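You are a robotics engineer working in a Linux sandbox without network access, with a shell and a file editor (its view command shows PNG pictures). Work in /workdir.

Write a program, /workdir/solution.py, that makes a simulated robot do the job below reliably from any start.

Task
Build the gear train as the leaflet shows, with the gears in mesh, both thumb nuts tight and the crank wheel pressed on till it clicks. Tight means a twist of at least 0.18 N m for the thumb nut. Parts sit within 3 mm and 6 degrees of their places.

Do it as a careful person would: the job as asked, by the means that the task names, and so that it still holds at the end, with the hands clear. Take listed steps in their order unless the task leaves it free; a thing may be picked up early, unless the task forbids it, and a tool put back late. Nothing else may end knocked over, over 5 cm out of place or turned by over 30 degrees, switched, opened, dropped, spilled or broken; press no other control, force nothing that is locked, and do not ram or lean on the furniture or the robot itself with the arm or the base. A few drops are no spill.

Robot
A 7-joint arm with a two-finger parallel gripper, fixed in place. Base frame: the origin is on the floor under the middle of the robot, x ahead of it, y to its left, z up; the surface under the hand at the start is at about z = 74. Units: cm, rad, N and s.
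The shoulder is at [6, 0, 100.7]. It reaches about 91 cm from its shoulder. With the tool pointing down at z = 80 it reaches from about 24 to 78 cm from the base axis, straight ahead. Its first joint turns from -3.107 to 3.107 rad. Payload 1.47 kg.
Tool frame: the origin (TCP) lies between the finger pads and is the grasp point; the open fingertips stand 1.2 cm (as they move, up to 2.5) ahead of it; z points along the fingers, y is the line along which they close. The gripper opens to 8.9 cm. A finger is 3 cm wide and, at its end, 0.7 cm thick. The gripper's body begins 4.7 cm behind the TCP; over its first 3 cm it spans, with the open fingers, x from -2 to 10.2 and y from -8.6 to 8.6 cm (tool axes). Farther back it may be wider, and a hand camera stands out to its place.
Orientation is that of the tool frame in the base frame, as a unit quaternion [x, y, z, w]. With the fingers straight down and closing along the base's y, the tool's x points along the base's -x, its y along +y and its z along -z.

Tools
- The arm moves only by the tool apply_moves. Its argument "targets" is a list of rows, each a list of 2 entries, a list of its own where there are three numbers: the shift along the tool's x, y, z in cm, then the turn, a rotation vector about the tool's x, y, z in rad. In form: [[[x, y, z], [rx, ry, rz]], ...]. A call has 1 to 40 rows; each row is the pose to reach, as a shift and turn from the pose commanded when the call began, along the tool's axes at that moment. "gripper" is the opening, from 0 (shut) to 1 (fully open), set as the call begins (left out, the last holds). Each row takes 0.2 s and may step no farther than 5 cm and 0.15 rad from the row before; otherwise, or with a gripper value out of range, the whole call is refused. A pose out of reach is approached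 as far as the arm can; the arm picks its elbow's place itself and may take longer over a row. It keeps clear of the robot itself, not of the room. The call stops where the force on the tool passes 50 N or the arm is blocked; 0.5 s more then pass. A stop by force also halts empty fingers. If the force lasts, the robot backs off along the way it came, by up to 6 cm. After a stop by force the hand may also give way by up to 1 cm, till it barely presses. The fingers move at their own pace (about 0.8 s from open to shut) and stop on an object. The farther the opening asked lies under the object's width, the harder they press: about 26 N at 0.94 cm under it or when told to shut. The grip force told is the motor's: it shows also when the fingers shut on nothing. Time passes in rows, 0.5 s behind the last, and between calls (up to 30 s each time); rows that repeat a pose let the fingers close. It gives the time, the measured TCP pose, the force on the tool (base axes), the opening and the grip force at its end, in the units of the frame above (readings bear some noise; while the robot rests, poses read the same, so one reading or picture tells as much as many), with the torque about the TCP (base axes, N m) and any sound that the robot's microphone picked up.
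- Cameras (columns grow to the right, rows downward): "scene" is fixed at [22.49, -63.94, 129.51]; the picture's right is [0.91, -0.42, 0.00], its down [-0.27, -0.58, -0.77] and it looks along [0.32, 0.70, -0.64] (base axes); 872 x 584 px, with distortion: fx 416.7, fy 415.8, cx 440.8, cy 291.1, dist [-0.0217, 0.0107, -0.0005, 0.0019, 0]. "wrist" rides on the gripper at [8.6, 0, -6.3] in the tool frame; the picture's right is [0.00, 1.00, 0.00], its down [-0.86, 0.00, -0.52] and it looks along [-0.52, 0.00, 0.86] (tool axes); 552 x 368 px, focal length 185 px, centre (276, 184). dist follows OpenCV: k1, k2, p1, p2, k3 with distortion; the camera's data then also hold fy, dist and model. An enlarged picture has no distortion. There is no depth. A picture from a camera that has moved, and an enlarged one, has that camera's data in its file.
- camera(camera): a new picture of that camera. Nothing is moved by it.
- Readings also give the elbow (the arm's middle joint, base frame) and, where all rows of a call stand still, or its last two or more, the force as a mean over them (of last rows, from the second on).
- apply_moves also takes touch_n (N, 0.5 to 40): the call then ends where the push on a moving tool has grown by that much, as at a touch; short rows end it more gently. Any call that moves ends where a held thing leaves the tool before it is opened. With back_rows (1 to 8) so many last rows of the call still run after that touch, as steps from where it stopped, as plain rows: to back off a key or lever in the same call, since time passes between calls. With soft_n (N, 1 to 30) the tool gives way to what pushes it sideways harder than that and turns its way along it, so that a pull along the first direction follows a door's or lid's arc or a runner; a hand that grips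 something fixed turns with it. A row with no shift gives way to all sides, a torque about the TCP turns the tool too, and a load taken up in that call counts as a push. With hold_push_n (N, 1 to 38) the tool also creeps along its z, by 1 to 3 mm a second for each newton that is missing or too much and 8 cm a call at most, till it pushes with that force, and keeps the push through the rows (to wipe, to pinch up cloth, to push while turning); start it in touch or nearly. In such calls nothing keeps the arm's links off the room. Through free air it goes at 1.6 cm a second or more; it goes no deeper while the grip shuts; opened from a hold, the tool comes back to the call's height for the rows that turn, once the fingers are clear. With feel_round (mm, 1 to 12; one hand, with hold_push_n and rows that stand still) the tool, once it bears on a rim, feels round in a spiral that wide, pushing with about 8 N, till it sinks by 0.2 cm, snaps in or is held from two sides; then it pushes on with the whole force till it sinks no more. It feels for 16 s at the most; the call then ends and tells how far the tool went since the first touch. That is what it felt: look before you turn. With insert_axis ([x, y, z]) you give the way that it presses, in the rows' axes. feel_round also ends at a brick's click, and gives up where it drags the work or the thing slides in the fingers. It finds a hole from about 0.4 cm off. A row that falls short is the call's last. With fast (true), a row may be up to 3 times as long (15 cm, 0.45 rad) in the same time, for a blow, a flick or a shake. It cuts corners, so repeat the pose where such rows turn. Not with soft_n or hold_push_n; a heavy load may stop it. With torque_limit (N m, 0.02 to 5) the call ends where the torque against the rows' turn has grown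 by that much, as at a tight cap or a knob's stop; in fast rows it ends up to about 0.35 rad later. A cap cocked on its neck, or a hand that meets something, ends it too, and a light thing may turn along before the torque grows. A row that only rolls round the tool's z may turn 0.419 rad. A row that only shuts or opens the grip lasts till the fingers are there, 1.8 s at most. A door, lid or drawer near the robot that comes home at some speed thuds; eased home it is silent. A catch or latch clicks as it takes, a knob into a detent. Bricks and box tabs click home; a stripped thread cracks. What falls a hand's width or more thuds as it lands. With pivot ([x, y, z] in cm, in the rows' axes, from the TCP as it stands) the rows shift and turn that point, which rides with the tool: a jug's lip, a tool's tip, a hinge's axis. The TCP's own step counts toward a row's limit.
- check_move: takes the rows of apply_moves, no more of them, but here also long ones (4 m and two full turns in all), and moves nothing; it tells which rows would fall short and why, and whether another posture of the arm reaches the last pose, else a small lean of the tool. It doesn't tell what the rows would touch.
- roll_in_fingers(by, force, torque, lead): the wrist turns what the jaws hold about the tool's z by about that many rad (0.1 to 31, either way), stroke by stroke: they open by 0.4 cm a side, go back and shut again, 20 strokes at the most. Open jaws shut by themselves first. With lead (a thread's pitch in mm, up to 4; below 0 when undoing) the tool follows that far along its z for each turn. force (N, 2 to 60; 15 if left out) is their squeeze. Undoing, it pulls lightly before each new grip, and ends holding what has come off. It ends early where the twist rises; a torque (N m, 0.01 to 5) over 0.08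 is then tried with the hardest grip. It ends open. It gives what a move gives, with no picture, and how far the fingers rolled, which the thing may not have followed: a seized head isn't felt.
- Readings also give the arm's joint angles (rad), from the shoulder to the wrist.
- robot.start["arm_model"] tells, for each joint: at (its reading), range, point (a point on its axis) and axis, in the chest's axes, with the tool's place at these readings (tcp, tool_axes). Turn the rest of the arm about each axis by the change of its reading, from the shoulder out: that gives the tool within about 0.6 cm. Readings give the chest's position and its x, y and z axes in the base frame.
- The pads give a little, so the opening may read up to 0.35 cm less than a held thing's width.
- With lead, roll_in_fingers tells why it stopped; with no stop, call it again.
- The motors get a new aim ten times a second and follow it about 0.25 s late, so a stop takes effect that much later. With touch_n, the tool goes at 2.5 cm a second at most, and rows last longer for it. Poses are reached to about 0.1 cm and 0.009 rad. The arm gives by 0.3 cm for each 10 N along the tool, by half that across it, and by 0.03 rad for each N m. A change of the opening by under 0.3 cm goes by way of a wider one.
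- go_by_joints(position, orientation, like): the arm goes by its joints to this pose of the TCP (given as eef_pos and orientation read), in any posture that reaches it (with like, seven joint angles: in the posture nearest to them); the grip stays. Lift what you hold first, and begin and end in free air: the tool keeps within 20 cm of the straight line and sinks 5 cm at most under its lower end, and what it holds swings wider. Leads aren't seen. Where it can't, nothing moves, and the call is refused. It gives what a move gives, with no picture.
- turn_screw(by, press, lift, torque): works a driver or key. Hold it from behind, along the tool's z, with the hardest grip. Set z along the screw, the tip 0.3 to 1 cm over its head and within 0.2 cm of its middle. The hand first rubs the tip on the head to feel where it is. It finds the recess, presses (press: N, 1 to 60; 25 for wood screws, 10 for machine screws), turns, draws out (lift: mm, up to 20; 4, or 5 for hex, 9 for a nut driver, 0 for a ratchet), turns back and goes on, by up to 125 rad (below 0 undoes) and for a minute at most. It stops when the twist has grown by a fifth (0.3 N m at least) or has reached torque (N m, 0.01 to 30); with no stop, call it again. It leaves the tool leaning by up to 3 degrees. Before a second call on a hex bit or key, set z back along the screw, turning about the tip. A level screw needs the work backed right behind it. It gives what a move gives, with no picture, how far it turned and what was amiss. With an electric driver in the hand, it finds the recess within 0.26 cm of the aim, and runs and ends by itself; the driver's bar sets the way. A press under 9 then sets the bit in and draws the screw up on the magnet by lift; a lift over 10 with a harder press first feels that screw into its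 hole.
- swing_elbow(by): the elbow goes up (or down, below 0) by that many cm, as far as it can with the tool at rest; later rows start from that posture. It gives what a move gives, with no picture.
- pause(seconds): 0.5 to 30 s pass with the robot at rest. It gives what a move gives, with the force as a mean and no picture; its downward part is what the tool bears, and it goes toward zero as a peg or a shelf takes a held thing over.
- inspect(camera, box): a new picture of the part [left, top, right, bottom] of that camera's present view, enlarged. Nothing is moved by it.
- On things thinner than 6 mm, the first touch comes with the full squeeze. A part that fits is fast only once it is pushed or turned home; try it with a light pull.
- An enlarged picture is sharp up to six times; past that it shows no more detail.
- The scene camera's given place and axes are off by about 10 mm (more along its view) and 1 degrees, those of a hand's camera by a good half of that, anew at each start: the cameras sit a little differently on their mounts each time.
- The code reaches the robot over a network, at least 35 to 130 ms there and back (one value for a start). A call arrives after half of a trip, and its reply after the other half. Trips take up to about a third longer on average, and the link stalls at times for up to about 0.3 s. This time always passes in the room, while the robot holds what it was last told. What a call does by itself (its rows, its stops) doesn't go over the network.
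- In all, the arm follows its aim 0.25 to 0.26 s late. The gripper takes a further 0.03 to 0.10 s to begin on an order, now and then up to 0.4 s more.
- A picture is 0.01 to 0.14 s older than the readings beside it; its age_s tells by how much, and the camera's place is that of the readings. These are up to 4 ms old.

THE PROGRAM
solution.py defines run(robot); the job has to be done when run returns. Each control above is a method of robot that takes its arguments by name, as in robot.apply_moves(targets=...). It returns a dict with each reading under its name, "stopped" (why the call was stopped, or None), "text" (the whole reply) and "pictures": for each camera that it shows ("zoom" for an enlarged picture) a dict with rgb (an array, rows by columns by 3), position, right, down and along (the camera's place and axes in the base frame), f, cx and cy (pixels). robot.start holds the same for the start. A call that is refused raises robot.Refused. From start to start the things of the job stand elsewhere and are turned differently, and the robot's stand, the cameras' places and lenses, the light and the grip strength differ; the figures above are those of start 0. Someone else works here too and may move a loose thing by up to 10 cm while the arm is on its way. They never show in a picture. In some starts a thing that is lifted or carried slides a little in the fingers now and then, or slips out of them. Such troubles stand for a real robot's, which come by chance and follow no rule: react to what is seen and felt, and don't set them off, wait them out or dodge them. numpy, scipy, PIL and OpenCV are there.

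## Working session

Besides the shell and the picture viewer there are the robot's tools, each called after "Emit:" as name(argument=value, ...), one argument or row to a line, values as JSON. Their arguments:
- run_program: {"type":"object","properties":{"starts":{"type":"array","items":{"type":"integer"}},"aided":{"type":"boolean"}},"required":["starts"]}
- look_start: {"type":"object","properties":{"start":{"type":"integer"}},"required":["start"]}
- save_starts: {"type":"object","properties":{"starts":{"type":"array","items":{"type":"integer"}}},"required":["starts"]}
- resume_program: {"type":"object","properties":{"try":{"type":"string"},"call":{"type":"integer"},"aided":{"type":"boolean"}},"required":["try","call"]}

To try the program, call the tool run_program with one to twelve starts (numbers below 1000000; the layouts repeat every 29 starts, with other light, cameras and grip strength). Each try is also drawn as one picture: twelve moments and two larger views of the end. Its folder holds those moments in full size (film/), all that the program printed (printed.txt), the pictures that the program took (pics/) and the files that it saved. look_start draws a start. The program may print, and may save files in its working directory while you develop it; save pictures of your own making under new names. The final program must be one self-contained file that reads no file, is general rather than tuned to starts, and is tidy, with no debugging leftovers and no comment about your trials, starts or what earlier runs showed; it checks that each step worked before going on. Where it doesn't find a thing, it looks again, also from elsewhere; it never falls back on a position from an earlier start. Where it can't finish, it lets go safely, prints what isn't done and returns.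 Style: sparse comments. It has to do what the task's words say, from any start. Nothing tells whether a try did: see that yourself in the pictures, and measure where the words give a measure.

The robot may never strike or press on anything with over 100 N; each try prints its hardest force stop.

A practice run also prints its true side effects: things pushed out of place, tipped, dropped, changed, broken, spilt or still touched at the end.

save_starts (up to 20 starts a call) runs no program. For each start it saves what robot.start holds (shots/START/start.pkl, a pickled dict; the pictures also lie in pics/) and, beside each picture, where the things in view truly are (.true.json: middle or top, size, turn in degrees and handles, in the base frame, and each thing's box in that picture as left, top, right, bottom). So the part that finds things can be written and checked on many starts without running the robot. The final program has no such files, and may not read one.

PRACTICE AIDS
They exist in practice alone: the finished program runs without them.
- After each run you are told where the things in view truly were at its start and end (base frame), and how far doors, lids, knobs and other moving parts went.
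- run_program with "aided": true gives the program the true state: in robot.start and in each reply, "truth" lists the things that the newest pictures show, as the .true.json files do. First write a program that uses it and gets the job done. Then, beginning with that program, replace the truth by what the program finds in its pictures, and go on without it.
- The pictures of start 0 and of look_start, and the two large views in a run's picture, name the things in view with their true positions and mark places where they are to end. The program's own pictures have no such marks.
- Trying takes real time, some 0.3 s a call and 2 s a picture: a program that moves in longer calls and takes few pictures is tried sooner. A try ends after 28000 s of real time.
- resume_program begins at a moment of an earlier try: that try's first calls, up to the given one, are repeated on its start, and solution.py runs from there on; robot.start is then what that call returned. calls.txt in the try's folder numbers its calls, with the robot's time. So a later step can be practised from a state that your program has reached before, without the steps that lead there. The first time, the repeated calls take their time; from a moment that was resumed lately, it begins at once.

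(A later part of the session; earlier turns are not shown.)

```bash
cd /workdir; cat runs/003_start0/printed.txt | cut -c1-420 | head -40; ls runs/003_start0/pics; cat > dev/mont.py <<'E'
import sys
from PIL import Image, ImageDraw
out=sys.argv[1]; cols=int(sys.argv[2]); fs=sys.argv[3:]
ims=[Image.open(f).convert('RGB') for f in fs]
W=min(max(i.size[0] for i in ims),1950//cols); H=int(W*2/3)
M=Image.new('RGB',(W*cols,H*((len(ims)+cols-1)//cols)))
for k,i in enumerate(ims):
    i=i.resize((W,H),Image.LANCZOS); ImageDraw.Draw(i).text((3,3),'/'.join(fs[k].split('/')[-3:]),fill=(255,255,0))
    M.paste(i,((k%cols)*W,(k//cols)*H))
M.save(out)
E
python3 dev/mont.py pics/m.png 3 $(ls runs/003_start0/pics/*.png | tail -n +3)
```

```text
go [58.  5. 95.] -> [57.85  4.9  95.11] rot err [ 0.      0.     -0.0014] None F [1.2, -1.3, -0.1] gap 8.88 q [ 0.227  0.183 -0.143  1.862  0.028  1.098 -1.496] 2.8s []
t: 3.0
eef_pos: [57.85, 4.9, 95.11]
orientation: [0.708, 0.707, 0.0, 0.0]
force: [1.2, -1.3, -0.1]
torque: [-0.04, 0.04, 0.02]
finger_gap: 8.88
finger_force: 0.0
joint angles: [0.227, 0.183, -0.143, 1.862, 0.028, 1.098, -1.496]
elbow: [16.29, 1.35, 128.78]
joints allow a turn about the tool's z of: [4.538, -1.571]
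chest position: [0.01, -0.01, 100.7]
chest axes: [[1.0, -0.0001, 0.0], [0.0001, 1.0, 0.0], [0.0, 0.0, 1.0]]
{'stopped': None, 't': 3.0, 'eef_pos': [57.85, 4.9, 95.11], 'orientation': [0.708, 0.707, 0.0, 0.0], 'force': [1.2, -1.3, -0.1], 'torque': [-0.04, 0.04, 0.02], 'finger_gap': 8.88, 'finger_force': 0.0, 'joint angles': [0.227, 0.183, -0.143, 1.862, 0.028, 1.098, -1.496], 'elbow': [16.29, 1.35, 128.78], "joints allow a turn about the tool's z of": [4.538, -1.571], 'chest position': [0.01, -0.01, 100.7], 'chest axes': [[
pic 1.6225922107696533 ['stopped', 'text', 'taken', 'pictures'] taken
{'position': array([ 57.88,  13.5 , 101.52]), 'right': array([ 1.    , -0.0018,  0.0019]), 'down': array([-0.0026, -0.8557,  0.5174]), 'along': array([ 7.000e-04, -5.174e-01, -8.558e-01]), 'f': 185.3, 'cx': 276.0, 'cy': 184.0, 'age_s': 0.095} (368, 552, 3)
pic 0.8557596206665039 ['stopped', 'text', '2.00 times; it has an f, cx and cy of its own', 'pictures'] 2.00 times; it has an f, cx and cy of its own
{'position': array([ 57.86,  13.52, 101.53]), 'right': array([ 1.    , -0.0012,  0.0023]), 'down': array([-0.0023, -0.8556,  0.5175]), 'along': array([ 0.0014, -0.5175, -0.8557]), 'f': 370.5, 'cx': 276.0, 'cy': 184.0, 'age_s': 0.111} (368, 552, 3)
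go [58. -2. 86.] -> [58.08 -2.03 85.9 ] rot err [-0.0028  0.      0.    ] None F [0.0, 0.5, 0.0] gap 8.88 q [ 0.126  0.3   -0.175  1.99   0.066  0.855 -1.656] 1.2s []
go [58. -2. 86.] -> [57.97 -1.95 86.03] rot err [-0.0014 -0.0014  0.    ] None F [0.3, -0.3, 0.4] gap 8.88 q [ 0.127  0.295 -0.175  1.995  0.065  0.855 -1.653] 0.9s []
pic 1.5730500221252441 ['stopped', 'text', 'taken', 'pictures'] taken
{'position': array([57.99,  6.64, 92.43]), 'right': array([ 1.0e+00, -4.0e-04,  2.3e-03]), 'down': array([-0.0016, -0.8557,  0.5175]), 'along': array([ 0.0017, -0.5175, -0.8557]), 'f': 185.3, 'cx': 276.0, 'cy': 184.0, 'age_s': 0.106} (368, 552, 3)
pic 0.6032767295837402 ['stopped', 'text', '3.00 times; it has an f, cx and cy of its own', 'pictures'] 3.00 times; it has an f, cx and cy of its own
{'position': array([58.  ,  6.63, 92.43]), 'right': array([ 1.0e+00, -5.0e-04,  2.2e-03]), 'down': array([-0.0016, -0.8557,  0.5175]), 'along': array([ 0.0016, -0.5175, -0.8557]), 'f': 555.8, 'cx': 276.0, 'cy': 313.0, 'age_s': 0.112} (368, 552, 3)
pic 0.6435239315032959 ['stopped', 'text', '3.00 times; it has an f, cx and cy of its own', 'pictures'] 3.00 times; it has an f, cx and cy of its own
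{'position': array([58.  ,  6.63, 92.42]), 'right': array([ 1.0e+00, -6.0e-04,  2.2e-03]), 'down': array([-0.0017, -0.8557,  0.5175]), 'along': array([ 0.0015, -0.5175, -0.8557]), 'f': 555.8, 'cx': 276.0, 'cy': 13.0, 'age_s': 0.085} (368, 552, 3)
go [58. -2. 90.] -> [58.03 -2.05 90.1 ] rot err [0.0063 0.0017 0.0046] None F [-0.7, 0.6, 0.1] gap 8.88 q [-0.056  0.466 -0.023  1.576  0.087  1.393 -2.939] 2.4s []
pic 1.0048956871032715 ['stopped', 'text', 'taken', 'pictures'] taken
{'position': array([51.99, -0.17, 98.82]), 'right': array([0.3055, 0.9521, 0.0079]), 'down': array([ 0.9242, -0.2985,  0.2382]), 'along': array([ 0.2292, -0.0655, -0.9712]), 'f': 185.3, 'cx': 276.0, 'cy': 184.0, 'age_s': 0.095} (368, 552, 3)
pic 0.6710617542266846 ['stopped', 'text', '2.00 times; it has an f, cx and cy of its own', 'pictures'] 2.00 times; it has an f, cx and cy of its own
{'position': array([52.  , -0.17, 98.81]), 'right': array([0.3062, 0.9519, 0.0075]), 'down': array([ 0.924 , -0.2991,  0.2383]), 'along': array([ 0.2291, -0.066 , -0.9711]), 'f': 370.5, 'cx': 276.0, 'cy': 184.0, 'age_s': 0.111} (368, 552, 3)
go [65.5 18.  86. ] -> [65.8  17.95 85.85] rot err [-0.0003 -0.002  -0.001 ] None F [0.0, 0.1, -0.6] gap 8.88 q [ 0.25   0.627  0.056  1.484 -0.038  1.031 -2.51 ] 1.7s []
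pic 1.66727876663208 ['stopped', 'text', 'taken', 'pictures'] taken
{'position': array([57.59, 20.66, 92.21]), 'right': array([3.121e-01, 9.501e-01, 4.000e-04]), 'down': array([ 0.8128, -0.2672,  0.5176]), 'along': array([ 0.4918, -0.1612, -0.8557]), 'f': 185.3, 'cx': 276.0, 'cy': 184.0, 'age_s': 0.09} (368, 552, 3)
pic 0.6154723167419434 ['stopped', 'text', '5.93 times; it has an f, cx and cy of its own', 'pictures'] 5.93 times; it has an f, cx and cy of its own
{'position': array([57.56, 20.66, 92.19]), 'right': array([3.117e-01, 9.502e-01, 1.000e-04]), 'down': array([ 0.8132, -0.2667,  0.5173]), 'along': array([ 0.4915, -0.1611, -0.8559]), 'f': 1099.6, 'cx': 276.0, 'cy': 201.8, 'age_s': 0.106} (368, 552, 3)
go [ 67.5 -21.8  86. ] -> [ 67.38 -21.9   85.97] rot err [ 0.      0.0057 -0.0028] None F [-1.2, -0.3, 0.7] gap 8.88 q [-0.152  0.756 -0.283  1.29   0.211  1.131 -2.019] 3.7s []
go [ 67.5 -21.8  83. ] -> [ 67.37 -21.76  82.92] rot err [-0.0042 -0.0014 -0.0028] None F [-0.8, 0.2, 0.2] gap 8.88 q [-0.152  0.778 -0.271  1.34   0.216  1.049 -2.023] 0.9s []
pic 0.9668655395507812 ['stopped', 'text', 'taken', 'pictures'] taken
{'position': array([ 67.42, -13.15,  89.31]), 'right': array([ 1.    , -0.0035,  0.002 ]), 'down': array([-0.004 , -0.8548,  0.5191]), 'along': array([-2.000e-04, -5.191e-01, -8.548e-01]), 'f': 185.3, 'cx': 276.0, 'cy': 184.0, 'age_s': 0.114} (368, 552, 3)
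000_scene.json
000_scene.png
000_wrist.json
000_wrist.png
002_wrist.json
002_wrist.png
003_zoom.json
003_zoom.png
007_wrist.json
007_wrist.png
008_zoom.json
008_zoom.png
009_zoom.json
009_zoom.png
011_wrist.json
011_wrist.png
012_zoom.json
012_zoom.png
015_wrist.json
015_wrist.png
016_zoom.json
016_zoom.png
019_wrist.json
019_wrist.png
020_zoom.json
020_zoom.png
```

View /workdir/pics/m.png

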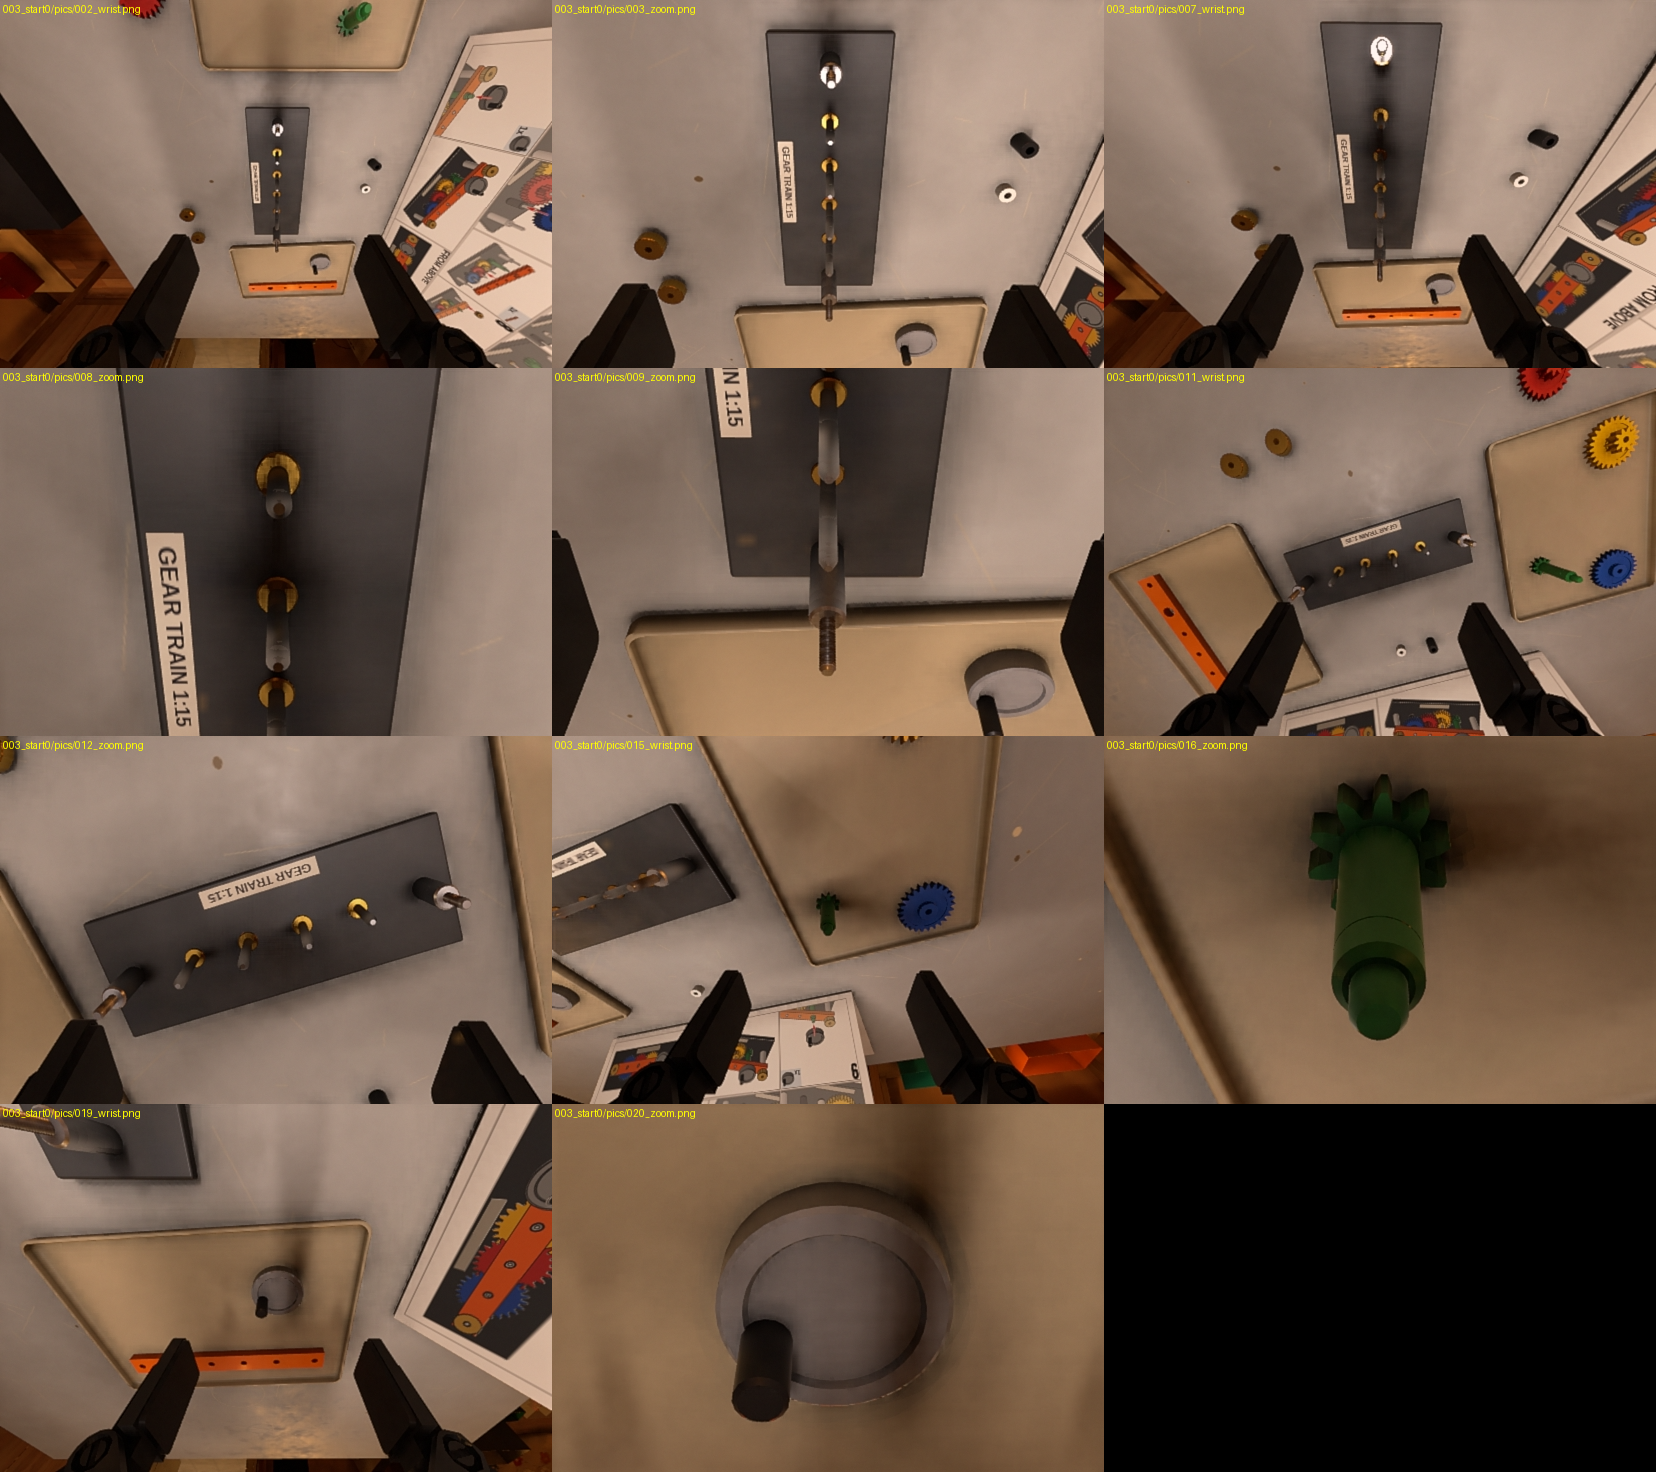

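```bash
cd /workdir; cat > dev/arm1.py <<'E'
import numpy as np, time, pickle
from scipy.spatial.transform import Rotation as Rot

def down(psi, tilt=0.0):
    c,s=np.cos(psi),np.sin(psi)
    R=np.array([[c,s,0],[s,-c,0],[0,0,-1.0]])
    return R@Rot.from_rotvec([0,tilt,0]).as_matrix()
def wrap(a): return (a+np.pi)%(2*np.pi)-np.pi
class Arm:
    def __init__(s,robot):
        s.robot=robot; s.take(robot.start); s.cp=s.p.copy(); s.cR=s.R.copy(); s.shots=[]
    def take(s,r):
        s.r=r
        if 'eef_pos' in r:
            s.p=np.array(r['eef_pos'],float); s.R=Rot.from_quat(r['orientation']).as_matrix(); s.q=np.array(r['joint angles'])
        return r
    def go(s,p=None,R=None,step=3.0,hold=0,**kw):
        R=s.cR if R is None else R
        p=s.cp if p is None else np.array(p,float)
        az0=np.arctan2(s.cp[1],s.cp[0]-6); az1=np.arctan2(p[1],p[0]-6)
        ps0=np.arctan2(s.cR[1,1],s.cR[0,1]); ps1=np.arctan2(R[1,1],R[0,1])
        q7=s.q[6]
        d=wrap(ps1-ps0)
        want=wrap(az1-(ps1+np.pi/2))
        d=min((d+k*2*np.pi for k in(-1,0,1)),key=lambda x:abs(q7+(az1-az0)-x-want))
        rest=Rot.from_matrix((Rot.from_rotvec([0,0,d]).as_matrix()@s.cR).T@R).as_rotvec()
        n=int(max(1,np.ceil(np.linalg.norm(p-s.cp)/step),np.ceil((abs(d)+np.linalg.norm(rest))/0.145)))
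        if n+hold>40 or abs(d)>3:
            k=0.5
            s.go(s.cp+(p-s.cp)*k,Rot.from_rotvec([0,0,d*k]).as_matrix()@s.cR@Rot.from_rotvec(rest*k).as_matrix(),step,**kw)
            return s.go(p,R,step,hold,**kw)
        rows=[]
        for i in range(1,n+1):
            k=i/n
            Rk=Rot.from_rotvec([0,0,d*k]).as_matrix()@s.cR@Rot.from_rotvec(rest*k).as_matrix()
            rows.append([(s.cR.T@(p-s.cp)*k).tolist(),Rot.from_matrix(s.cR.T@Rk).as_rotvec().tolist()])
        rows+=[rows[-1]]*hold
        r=s.take(s.robot.apply_moves(targets=rows,**kw))
        print('go',np.round(p,2),'err',np.round(s.p-p,2),'rot err',np.round(Rot.from_matrix(s.R@R.T).as_rotvec(),4),r['stopped'],'F',r['force'],'gap',r['finger_gap'],r['finger_force'],'t',r['t'],[k for k in r if k not in ('stopped','text','t','eef_pos','orientation','force','torque','finger_gap','finger_force','joint angles','elbow','chest position','chest axes','pictures','truth') and 'joints allow' not in k])
        s.cp,s.cR=p.copy(),R.copy()
        if r['stopped']: s.cp=s.p.copy()
        return r
    def snap(s,box=None,cam='wrist',tag=''):
        r=s.robot.camera(camera=cam) if box is None else s.robot.inspect(camera=cam,box=[int(round(b)) for b in box])
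        P=dict(list(r['pictures'].values())[0]); P['tcp']=s.p.copy(); P['R']=s.R.copy(); P['tag']=tag; P['cam']=cam; P['gap']=None
        s.shots.append(P); return P
    def save(s): pickle.dump(s.shots,open('shots.pkl','wb'))
    def look(s,X,zoom,tag=''):
        c=s.p+s.R@np.array([8.6,0,-6.3]); v=s.R.T@(np.array(X)-c)
        al=v@[-0.5172,0,0.8559]; u=276+185.3*v[1]/al; w=184+185.3*(v@[-0.8559,0,-0.5172])/al
        hw,hh=276/zoom,184/zoom
        u=np.clip(u,hw,552-hw); w=np.clip(w,hh,368-hh)
        return s.snap([u-hw,w-hh,u+hw,w+hh],tag=tag)
E
cat dev/arm1.py > solution.py; cat >> solution.py <<'E'
def run(robot):
    a=Arm(robot)
    R=down(np.pi/2)
    a.go([58,0,88],R)
    for i in range(3): a.go()
    a.go(hold=5)
    for k in range(2):
        for d in ([.02,0,0],[.02,0,0],[.05,0,0],[.1,0,0],[-.05,0,0],[-.14,0,0],[0,.05,0],[0,.05,0],[0,-.1,0],[0,0,-.3],[0,0,-.3],[0,0,-1],[0,0,-1],[0,0,2.6]):
            a.go(a.cp+d)
    for d in ([5,0,0],[-5,0,0],[0,5,0],[0,-5,0],[0,0,5]):
        a.go(np.array([58,0,88])+d); a.go([58,0,88]); a.go()
    for psi,tilt,dist,off in ((90,0,16,0),(135,0,16,0),(170,0,17,0),(90,.3,22,0),(45,0,16,0),(0,0.2,19,0),(-45,0,16,0),(-90,0,16,0),(-135,0,16,0),(-170,0,17,0),(-170,-.3,19,0),(-90,.3,24,0)):
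        R=down(np.radians(psi),tilt)
        al=R@np.array([-0.5172,0,0.8559])
        cam=np.array([58,-2,75])-al*(dist+4)
        p=cam-R@np.array([8.6,0,-6.3])
        p[2]=max(p[2],86)
        a.go(p,R)
        a.snap(tag='base')
        a.look([58,-2,76],2.2,'base')
        if psi in (170,-170,135,-135):
            a.look([58,3,77],4,'base'); a.look([58,-7,77],4,'base')
    a.save()
E
```

```text
(no output)
```

Emit:
run_program(
  starts=[0],
)

```text
start 0: the program ran to its end; ended at 75 s after 94 calls; force stops 0; side effects: none; picture: runs/004_start0/film.png
truly, at the start (base frame, cm): short spacer middle [72.8, -3.2, 74.5], turned 105.0 degrees; long spacer middle [72.9, 1.4, 74.9], turned 43.0 degrees; drive pinion middle [65.5, 18.0, 77.1], turned -94.0 degrees; yellow double gear middle [53.1, 27.2, 75.3], turned -88.0 degrees; red double gear middle [43.7, 21.0, 74.9], turned -55.0 degrees; blue output gear middle [68.9, 27.2, 75.0], turned -85.0 degrees; bridge plate middle [62.0, -31.1, 74.8], turned 3.0 degrees; thumb nut middle [42.6, -14.5, 74.7], turned -46.0 degrees; thumb nut middle [41.9, -8.7, 74.7], turned -64.0 degrees; crank wheel middle [67.5, -21.8, 75.9], turned -155.0 degrees; gear tray middle [61.0, 23.0, 74.6], turned -90.0 degrees; gear train base middle [58.0, -2.0, 77.3], turned -90.0 degrees
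truly, at the end (base frame, cm): short spacer middle [72.8, -3.2, 74.5], turned 105.0 degrees; long spacer middle [72.9, 1.4, 74.9], turned 43.0 degrees; drive pinion middle [65.5, 18.0, 77.1], turned -94.0 degrees; yellow double gear middle [53.1, 27.2, 75.3], turned -88.0 degrees; red double gear middle [43.7, 21.0, 74.9], turned -55.0 degrees; blue output gear middle [68.9, 27.2, 75.0], turned -85.0 degrees; bridge plate middle [62.0, -31.1, 74.8], turned 3.0 degrees; thumb nut middle [42.6, -14.5, 74.7], turned -46.0 degrees; thumb nut middle [41.9, -8.7, 74.7], turned -64.0 degrees; crank wheel middle [67.5, -21.8, 75.9], turned -155.0 degrees; gear train base middle [58.0, -2.0, 77.3], turned -90.0 degrees; fittings tray middle [61.7, -26.1, 74.6], turned -87.0 degrees; gear tray middle [61.0, 23.0, 74.6], turned -90.0 degrees; gear train leaflet middle [88.7, -4.2, 87.3], turned -91.0 degrees
r [0.0014 0.0042 0.    ] None F [0.3, -0.5, 0.2] gap 8.88 0.1 t 38.9 []
go [58.  0. 88.] err [ 0.04 -0.18 -0.24] rot err [-0.0014  0.0014  0.    ] None F [-0.5, 0.0, 0.2] gap 8.88 0.1 t 39.7 ['mean force']
go [58. -5. 88.] err [-0.04 -0.16 -0.02] rot err [0.0014 0.0042 0.    ] None F [-0.3, -0.3, -0.3] gap 8.88 0.0 t 40.8 []
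go [58.  0. 88.] err [-0.1  -0.05  0.13] rot err [-0.0014  0.0014 -0.0028] None F [-1.2, -0.6, 0.6] gap 8.88 0.0 t 41.8 []
go [58.  0. 88.] err [-0.09 -0.02  0.12] rot err [-0.0014  0.0014  0.    ] None F [0.4, 0.4, -0.2] gap 8.88 0.0 t 42.7 ['mean force']
go [58.  0. 93.] err [-0.1   0.09  0.06] rot err [-0.0014  0.0014 -0.0028] None F [-0.6, -0.5, -0.1] gap 8.88 0.0 t 43.7 []
go [58.  0. 88.] err [ 0.11 -0.06 -0.07] rot err [0.     0.0028 0.    ] None F [-0.3, -0.1, 0.4] gap 8.88 0.1 t 44.8 []
go [58.  0. 88.] err [ 0.08 -0.06 -0.07] rot err [-0.0014  0.0014  0.    ] None F [0.6, -0.3, 0.0] gap 8.88 0.1 t 45.6 ['mean force']
go [58.   -0.26 86.  ] err [-0.11 -0.01 -0.17] rot err [0.     0.0028 0.    ] None F [1.1, 0.3, 0.5] gap 8.88 0.0 t 46.5 []
go [56.77 -0.77 86.  ] err [-0.02 -0.   -0.07] rot err [-0.0034 -0.0029  0.0014] None F [-0.4, 0.0, 0.2] gap 8.88 0.0 t 48.6 []
go [55.77 -1.61 86.67] err [-0.01 -0.03  0.16] rot err [-0.002   0.0002 -0.0017] None F [-0.3, -0.5, -0.3] gap 8.88 0.0 t 50.8 []
go [58.   -2.08 91.67] err [-0.03 -0.02 -0.04] rot err [ 0.001   0.0004 -0.0028] None F [-0.2, -0.2, 0.2] gap 8.88 0.1 t 54.5 []
go [59.23 -0.77 86.  ] err [ 0.02 -0.07  0.  ] rot err [ 0.0008 -0.0018 -0.0014] None F [-0.3, -1.0, 0.9] gap 8.88 0.2 t 57.0 []
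go [58.57 -2.   88.77] err [-0.11  0.11  0.05] rot err [ 0.0022 -0.0003 -0.0018] None F [-1.0, 0.7, 0.3] gap 8.88 0.1 t 59.4 []
go [59.23 -3.23 86.  ] err [-0.04  0.06  0.09] rot err [-0.0037  0.0015 -0.0005] None F [-0.5, 0.2, -0.3] gap 8.88 0.1 t 61.7 []
go [58.   -3.74 86.  ] err [-0.04 -0.01 -0.05] rot err [0.0028 0.     0.0028] None F [0.6, -0.3, -0.9] gap 8.88 0.0 t 63.8 []
go [56.77 -3.23 86.  ] err [ 0.01  0.06 -0.11] rot err [ 0.0015 -0.0037 -0.0058] None F [0.2, 0.1, 0.1] gap 8.88 0.1 t 66.0 []
go [55.77 -2.39 86.67] err [-0.   -0.04  0.05] rot err [ 0.0043 -0.0036 -0.0043] None F [-0.4, -1.4, -0.2] gap 8.88 0.1 t 68.2 []
go [51.   -3.23 86.81] err [ 0.02 -0.14  0.03] rot err [-0.0036 -0.0006 -0.0029] None F [-0.6, -0.7, -0.4] gap 8.88 0.0 t 70.2 []
go [58.   -2.4  93.61] err [-0.02  0.09 -0.02] rot err [-0.0008  0.0002  0.0014] None F [0.2, -0.4, 0.1] gap 8.88 0.1 t 74.2 []
```

```bash
cd /workdir; cat runs/004_start0/printed.txt | cut -c1-220; ls runs/004_start0/
```

```text
go [58.  0. 88.] err [-0.21 -0.08  0.14] rot err [ 0.      0.0028 -0.0014] None F [0.8, -1.1, -0.1] gap 8.88 0.0 t 2.9 []
go [58.  0. 88.] err [-0.25 -0.08  0.15] rot err [0.     0.0028 0.    ] None F [1.2, -0.5, 0.5] gap 8.88 0.0 t 3.7 ['mean force']
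go [58.  0. 88.] err [-0.25 -0.08  0.15] rot err [0.     0.0028 0.    ] None F [-0.1, 0.2, 0.0] gap 8.88 0.0 t 4.5 ['mean force']
go [58.  0. 88.] err [-0.25 -0.08  0.15] rot err [0.     0.0028 0.    ] None F [-0.3, 0.4, -0.6] gap 8.88 0.0 t 5.4 ['mean force']
go [58.  0. 88.] err [-0.25 -0.08  0.15] rot err [0.     0.0028 0.    ] None F [-1.2, -0.4, 0.4] gap 8.88 0.1 t 7.2 ['mean force']
go [58.02  0.   88.  ] err [-0.14 -0.05  0.17] rot err [0.     0.0028 0.    ] None F [0.1, -0.3, 0.3] gap 8.88 0.0 t 8.1 []
go [58.04  0.   88.  ] err [-0.07 -0.1   0.02] rot err [0.     0.0028 0.    ] None F [0.2, 0.1, 0.0] gap 8.88 0.0 t 8.9 []
go [58.09  0.   88.  ] err [-0.11 -0.1   0.05] rot err [0.     0.0028 0.    ] None F [0.0, -0.9, 0.1] gap 8.88 0.1 t 9.8 []
go [58.19  0.   88.  ] err [-0.05 -0.01  0.07] rot err [0.     0.0028 0.    ] None F [0.1, 0.2, 0.6] gap 8.88 0.1 t 10.6 []
go [58.14  0.   88.  ] err [-0.01 -0.02  0.07] rot err [0.     0.0028 0.    ] None F [-0.2, 0.7, -0.4] gap 8.88 0.0 t 11.5 []
go [58.  0. 88.] err [-0.03  0.04  0.05] rot err [0.     0.0028 0.    ] None F [-0.1, 0.1, -0.6] gap 8.88 0.0 t 12.3 []
go [5.8e+01 5.0e-02 8.8e+01] err [-0.03 -0.01  0.05] rot err [0.     0.0028 0.    ] None F [-0.6, 0.9, 0.7] gap 8.88 0.1 t 13.2 []
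go [58.   0.1 88. ] err [0.01 0.03 0.04] rot err [0.     0.0028 0.    ] None F [0.4, -0.1, 0.0] gap 8.88 0.0 t 14.0 []
go [58.  0. 88.] err [-0.02  0.01  0.06] rot err [0.     0.0028 0.    ] None F [-0.8, -0.2, -0.3] gap 8.88 0.1 t 14.9 []
go [58.   0.  87.7] err [ 0.09 -0.04  0.  ] rot err [0.     0.0028 0.    ] None F [-0.4, 0.0, -1.2] gap 8.88 0.1 t 15.7 []
go [58.   0.  87.4] err [ 0.02 -0.02 -0.09] rot err [0.     0.0028 0.    ] None F [-0.2, 1.0, -0.5] gap 8.88 0.1 t 16.5 []
go [58.   0.  86.4] err [ 0.11 -0.05 -0.03] rot err [0.     0.0028 0.    ] None F [0.6, -0.1, -0.6] gap 8.88 0.0 t 17.4 []
go [58.   0.  85.4] err [ 0.12  0.   -0.16] rot err [0.     0.0028 0.    ] None F [0.7, 0.4, -0.5] gap 8.88 0.1 t 18.2 []
go [58.  0. 88.] err [ 0.06  0.2  -0.09] rot err [-0.0014  0.0042  0.    ] None F [0.4, 0.9, 0.4] gap 8.88 0.0 t 19.1 []
go [58.02  0.   88.  ] err [ 0.09  0.2  -0.06] rot err [0.     0.0028 0.    ] None F [0.2, 0.4, 0.4] gap 8.88 0.1 t 19.9 []
go [58.04  0.   88.  ] err [ 0.12  0.06 -0.07] rot err [0.     0.0028 0.    ] None F [-0.9, -0.2, -0.1] gap 8.88 0.0 t 20.8 []
go [58.09  0.   88.  ] err [ 0.07  0.07 -0.07] rot err [0.     0.0028 0.    ] None F [1.1, -0.5, 0.0] gap 8.88 0.1 t 21.6 []
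go [58.19  0.   88.  ] err [0.11 0.13 0.04] rot err [0.     0.0028 0.    ] None F [-0.5, -0.3, -0.4] gap 8.88 0.0 t 22.5 []
go [58.14  0.   88.  ] err [0.09 0.01 0.02] rot err [0.     0.0028 0.    ] None F [-0.2, 0.3, 0.7] gap 8.88 0.1 t 23.3 []
go [58.  0. 88.] err [ 0.04  0.07 -0.08] rot err [0.     0.0028 0.    ] None F [-0.4, 0.5, 0.7] gap 8.88 0.0 t 24.2 []
go [5.8e+01 5.0e-02 8.8e+01] err [ 0.05  0.02 -0.07] rot err [0.     0.0028 0.    ] None F [0.1, 0.3, -0.3] gap 8.88 0.2 t 25.0 []
go [58.   0.1 88. ] err [-0.04  0.01 -0.03] rot err [0.     0.0028 0.    ] None F [-1.1, 0.1, 0.2] gap 8.88 0.1 t 25.9 []
go [58.  0. 88.] err [-0.06 -0.02  0.09] rot err [0.     0.0028 0.    ] None F [0.0, -0.3, -0.4] gap 8.88 0.1 t 26.7 []
go [58.   0.  87.7] err [-0.01  0.    0.01] rot err [0.     0.0028 0.    ] None F [-0.4, -0.1, 1.0] gap 8.88 0.1 t 27.6 []
go [58.   0.  87.4] err [-0.01  0.01 -0.02] rot err [0.     0.0028 0.    ] None F [1.0, 0.2, 0.0] gap 8.88 0.2 t 28.4 []
go [58.   0.  86.4] err [ 0.1  -0.01  0.04] rot err [0.     0.0028 0.    ] None F [0.3, -0.3, -0.7] gap 8.88 0.1 t 29.2 []
go [58.   0.  85.4] err [0.03 0.01 0.1 ] rot err [0.     0.0028 0.    ] None F [0.3, 0.0, -0.7] gap 8.88 0.0 t 30.1 []
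go [58.  0. 88.] err [ 0.1   0.03 -0.17] rot err [0.     0.0028 0.    ] None F [-0.1, 0.1, -0.2] gap 8.88 0.0 t 30.9 []
go [63.  0. 88.] err [ 0.1   0.02 -0.16] rot err [0.     0.0028 0.    ] None F [0.0, 0.9, 0.5] gap 8.88 0.0 t 32.0 []
go [58.  0. 88.] err [ 0.01  0.05 -0.01] rot err [0. 0. 0.] None F [0.3, 0.3, -1.1] gap 8.88 0.0 t 33.0 []
go [58.  0. 88.] err [0.06 0.04 0.  ] rot err [0.0014 0.0014 0.    ] None F [0.3, 0.1, 0.0] gap 8.88 0.0 t 33.9 ['mean force']
go [53.  0. 88.] err [ 0.02  0.12 -0.07] rot err [0. 0. 0.] None F [-0.6, 0.0, 0.1] gap 8.88 0.0 t 34.9 []
go [58.  0. 88.] err [-0.07 -0.    0.  ] rot err [ 0.      0.0028 -0.0028] None F [1.0, -0.3, -0.2] gap 8.88 0.0 t 35.9 []
go [58.  0. 88.] err [-0.05  0.05 -0.05] rot err [-0.0014  0.0014  0.    ] None F [0.4, 0.1, 0.3] gap 8.88 0.1 t 36.8 ['mean force']
go [58.  5. 88.] err [-0.24 -0.14 -0.26] rot err [-0.0014  0.0014 -0.0028] None F [-0.1, -0.3, -0.1] gap 8.88 0.1 t 37.8 []
go [58.  0. 88.] err [ 0.04 -0.2  -0.27] rot err [0.0014 0.0042 0.    ] None F [0.3, -0.5, 0.2] gap 8.88 0.1 t 38.9 []
go [58.  0. 88.] err [ 0.04 -0.18 -0.24] rot err [-0.0014  0.0014  0.    ] None F [-0.5, 0.0, 0.2] gap 8.88 0.1 t 39.7 ['mean force']
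go [58. -5. 88.] err [-0.04 -0.16 -0.02] rot err [0.0014 0.0042 0.    ] None F [-0.3, -0.3, -0.3] gap 8.88 0.0 t 40.8 []
go [58.  0. 88.] err [-0.1  -0.05  0.13] rot err [-0.0014  0.0014 -0.0028] None F [-1.2, -0.6, 0.6] gap 8.88 0.0 t 41.8 []
go [58.  0. 88.] err [-0.09 -0.02  0.12] rot err [-0.0014  0.0014  0.    ] None F [0.4, 0.4, -0.2] gap 8.88 0.0 t 42.7 ['mean force']
go [58.  0. 93.] err [-0.1   0.09  0.06] rot err [-0.0014  0.0014 -0.0028] None F [-0.6, -0.5, -0.1] gap 8.88 0.0 t 43.7 []
go [58.  0. 88.] err [ 0.11 -0.06 -0.07] rot err [0.     0.0028 0.    ] None F [-0.3, -0.1, 0.4] gap 8.88 0.1 t 44.8 []
go [58.  0. 88.] err [ 0.08 -0.06 -0.07] rot err [-0.0014  0.0014  0.    ] None F [0.6, -0.3, 0.0] gap 8.88 0.1 t 45.6 ['mean force']
go [58.   -0.26 86.  ] err [-0.11 -0.01 -0.17] rot err [0.     0.0028 0.    ] None F [1.1, 0.3, 0.5] gap 8.88 0.0 t 46.5 []
go [56.77 -0.77 86.  ] err [-0.02 -0.   -0.07] rot err [-0.0034 -0.0029  0.0014] None F [-0.4, 0.0, 0.2] gap 8.88 0.0 t 48.6 []
go [55.77 -1.61 86.67] err [-0.01 -0.03  0.16] rot err [-0.002   0.0002 -0.0017] None F [-0.3, -0.5, -0.3] gap 8.88 0.0 t 50.8 []
go [58.   -2.08 91.67] err [-0.03 -0.02 -0.04] rot err [ 0.001   0.0004 -0.0028] None F [-0.2, -0.2, 0.2] gap 8.88 0.1 t 54.5 []
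go [59.23 -0.77 86.  ] err [ 0.02 -0.07  0.  ] rot err [ 0.0008 -0.0018 -0.0014] None F [-0.3, -1.0, 0.9] gap 8.88 0.2 t 57.0 []
go [58.57 -2.   88.77] err [-0.11  0.11  0.05] rot err [ 0.0022 -0.0003 -0.0018] None F [-1.0, 0.7, 0.3] gap 8.88 0.1 t 59.4 []
go [59.23 -3.23 86.  ] err [-0.04  0.06  0.09] rot err [-0.0037  0.0015 -0.0005] None F [-0.5, 0.2, -0.3] gap 8.88 0.1 t 61.7 []
go [58.   -3.74 86.  ] err [-0.04 -0.01 -0.05] rot err [0.0028 0.     0.0028] None F [0.6, -0.3, -0.9] gap 8.88 0.0 t 63.8 []
go [56.77 -3.23 86.  ] err [ 0.01  0.06 -0.11] rot err [ 0.0015 -0.0037 -0.0058] None F [0.2, 0.1, 0.1] gap 8.88 0.1 t 66.0 []
go [55.77 -2.39 86.67] err [-0.   -0.04  0.05] rot err [ 0.0043 -0.0036 -0.0043] None F [-0.4, -1.4, -0.2] gap 8.88 0.1 t 68.2 []
go [51.   -3.23 86.81] err [ 0.02 -0.14  0.03] rot err [-0.0036 -0.0006 -0.0029] None F [-0.6, -0.7, -0.4] gap 8.88 0.0 t 70.2 []
go [58.   -2.4  93.61] err [-0.02  0.09 -0.02] rot err [-0.0008  0.0002  0.0014] None F [0.2, -0.4, 0.1] gap 8.88 0.1 t 74.2 []
calls.txt
film
film.png
pics
printed.txt
shots.pkl
solution.py
```

```bash
cd /workdir; python3 dev/mont.py pics/m.png 4 $(ls runs/004_start0/pics/*zoom.png)
```

```text
(no output)
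```

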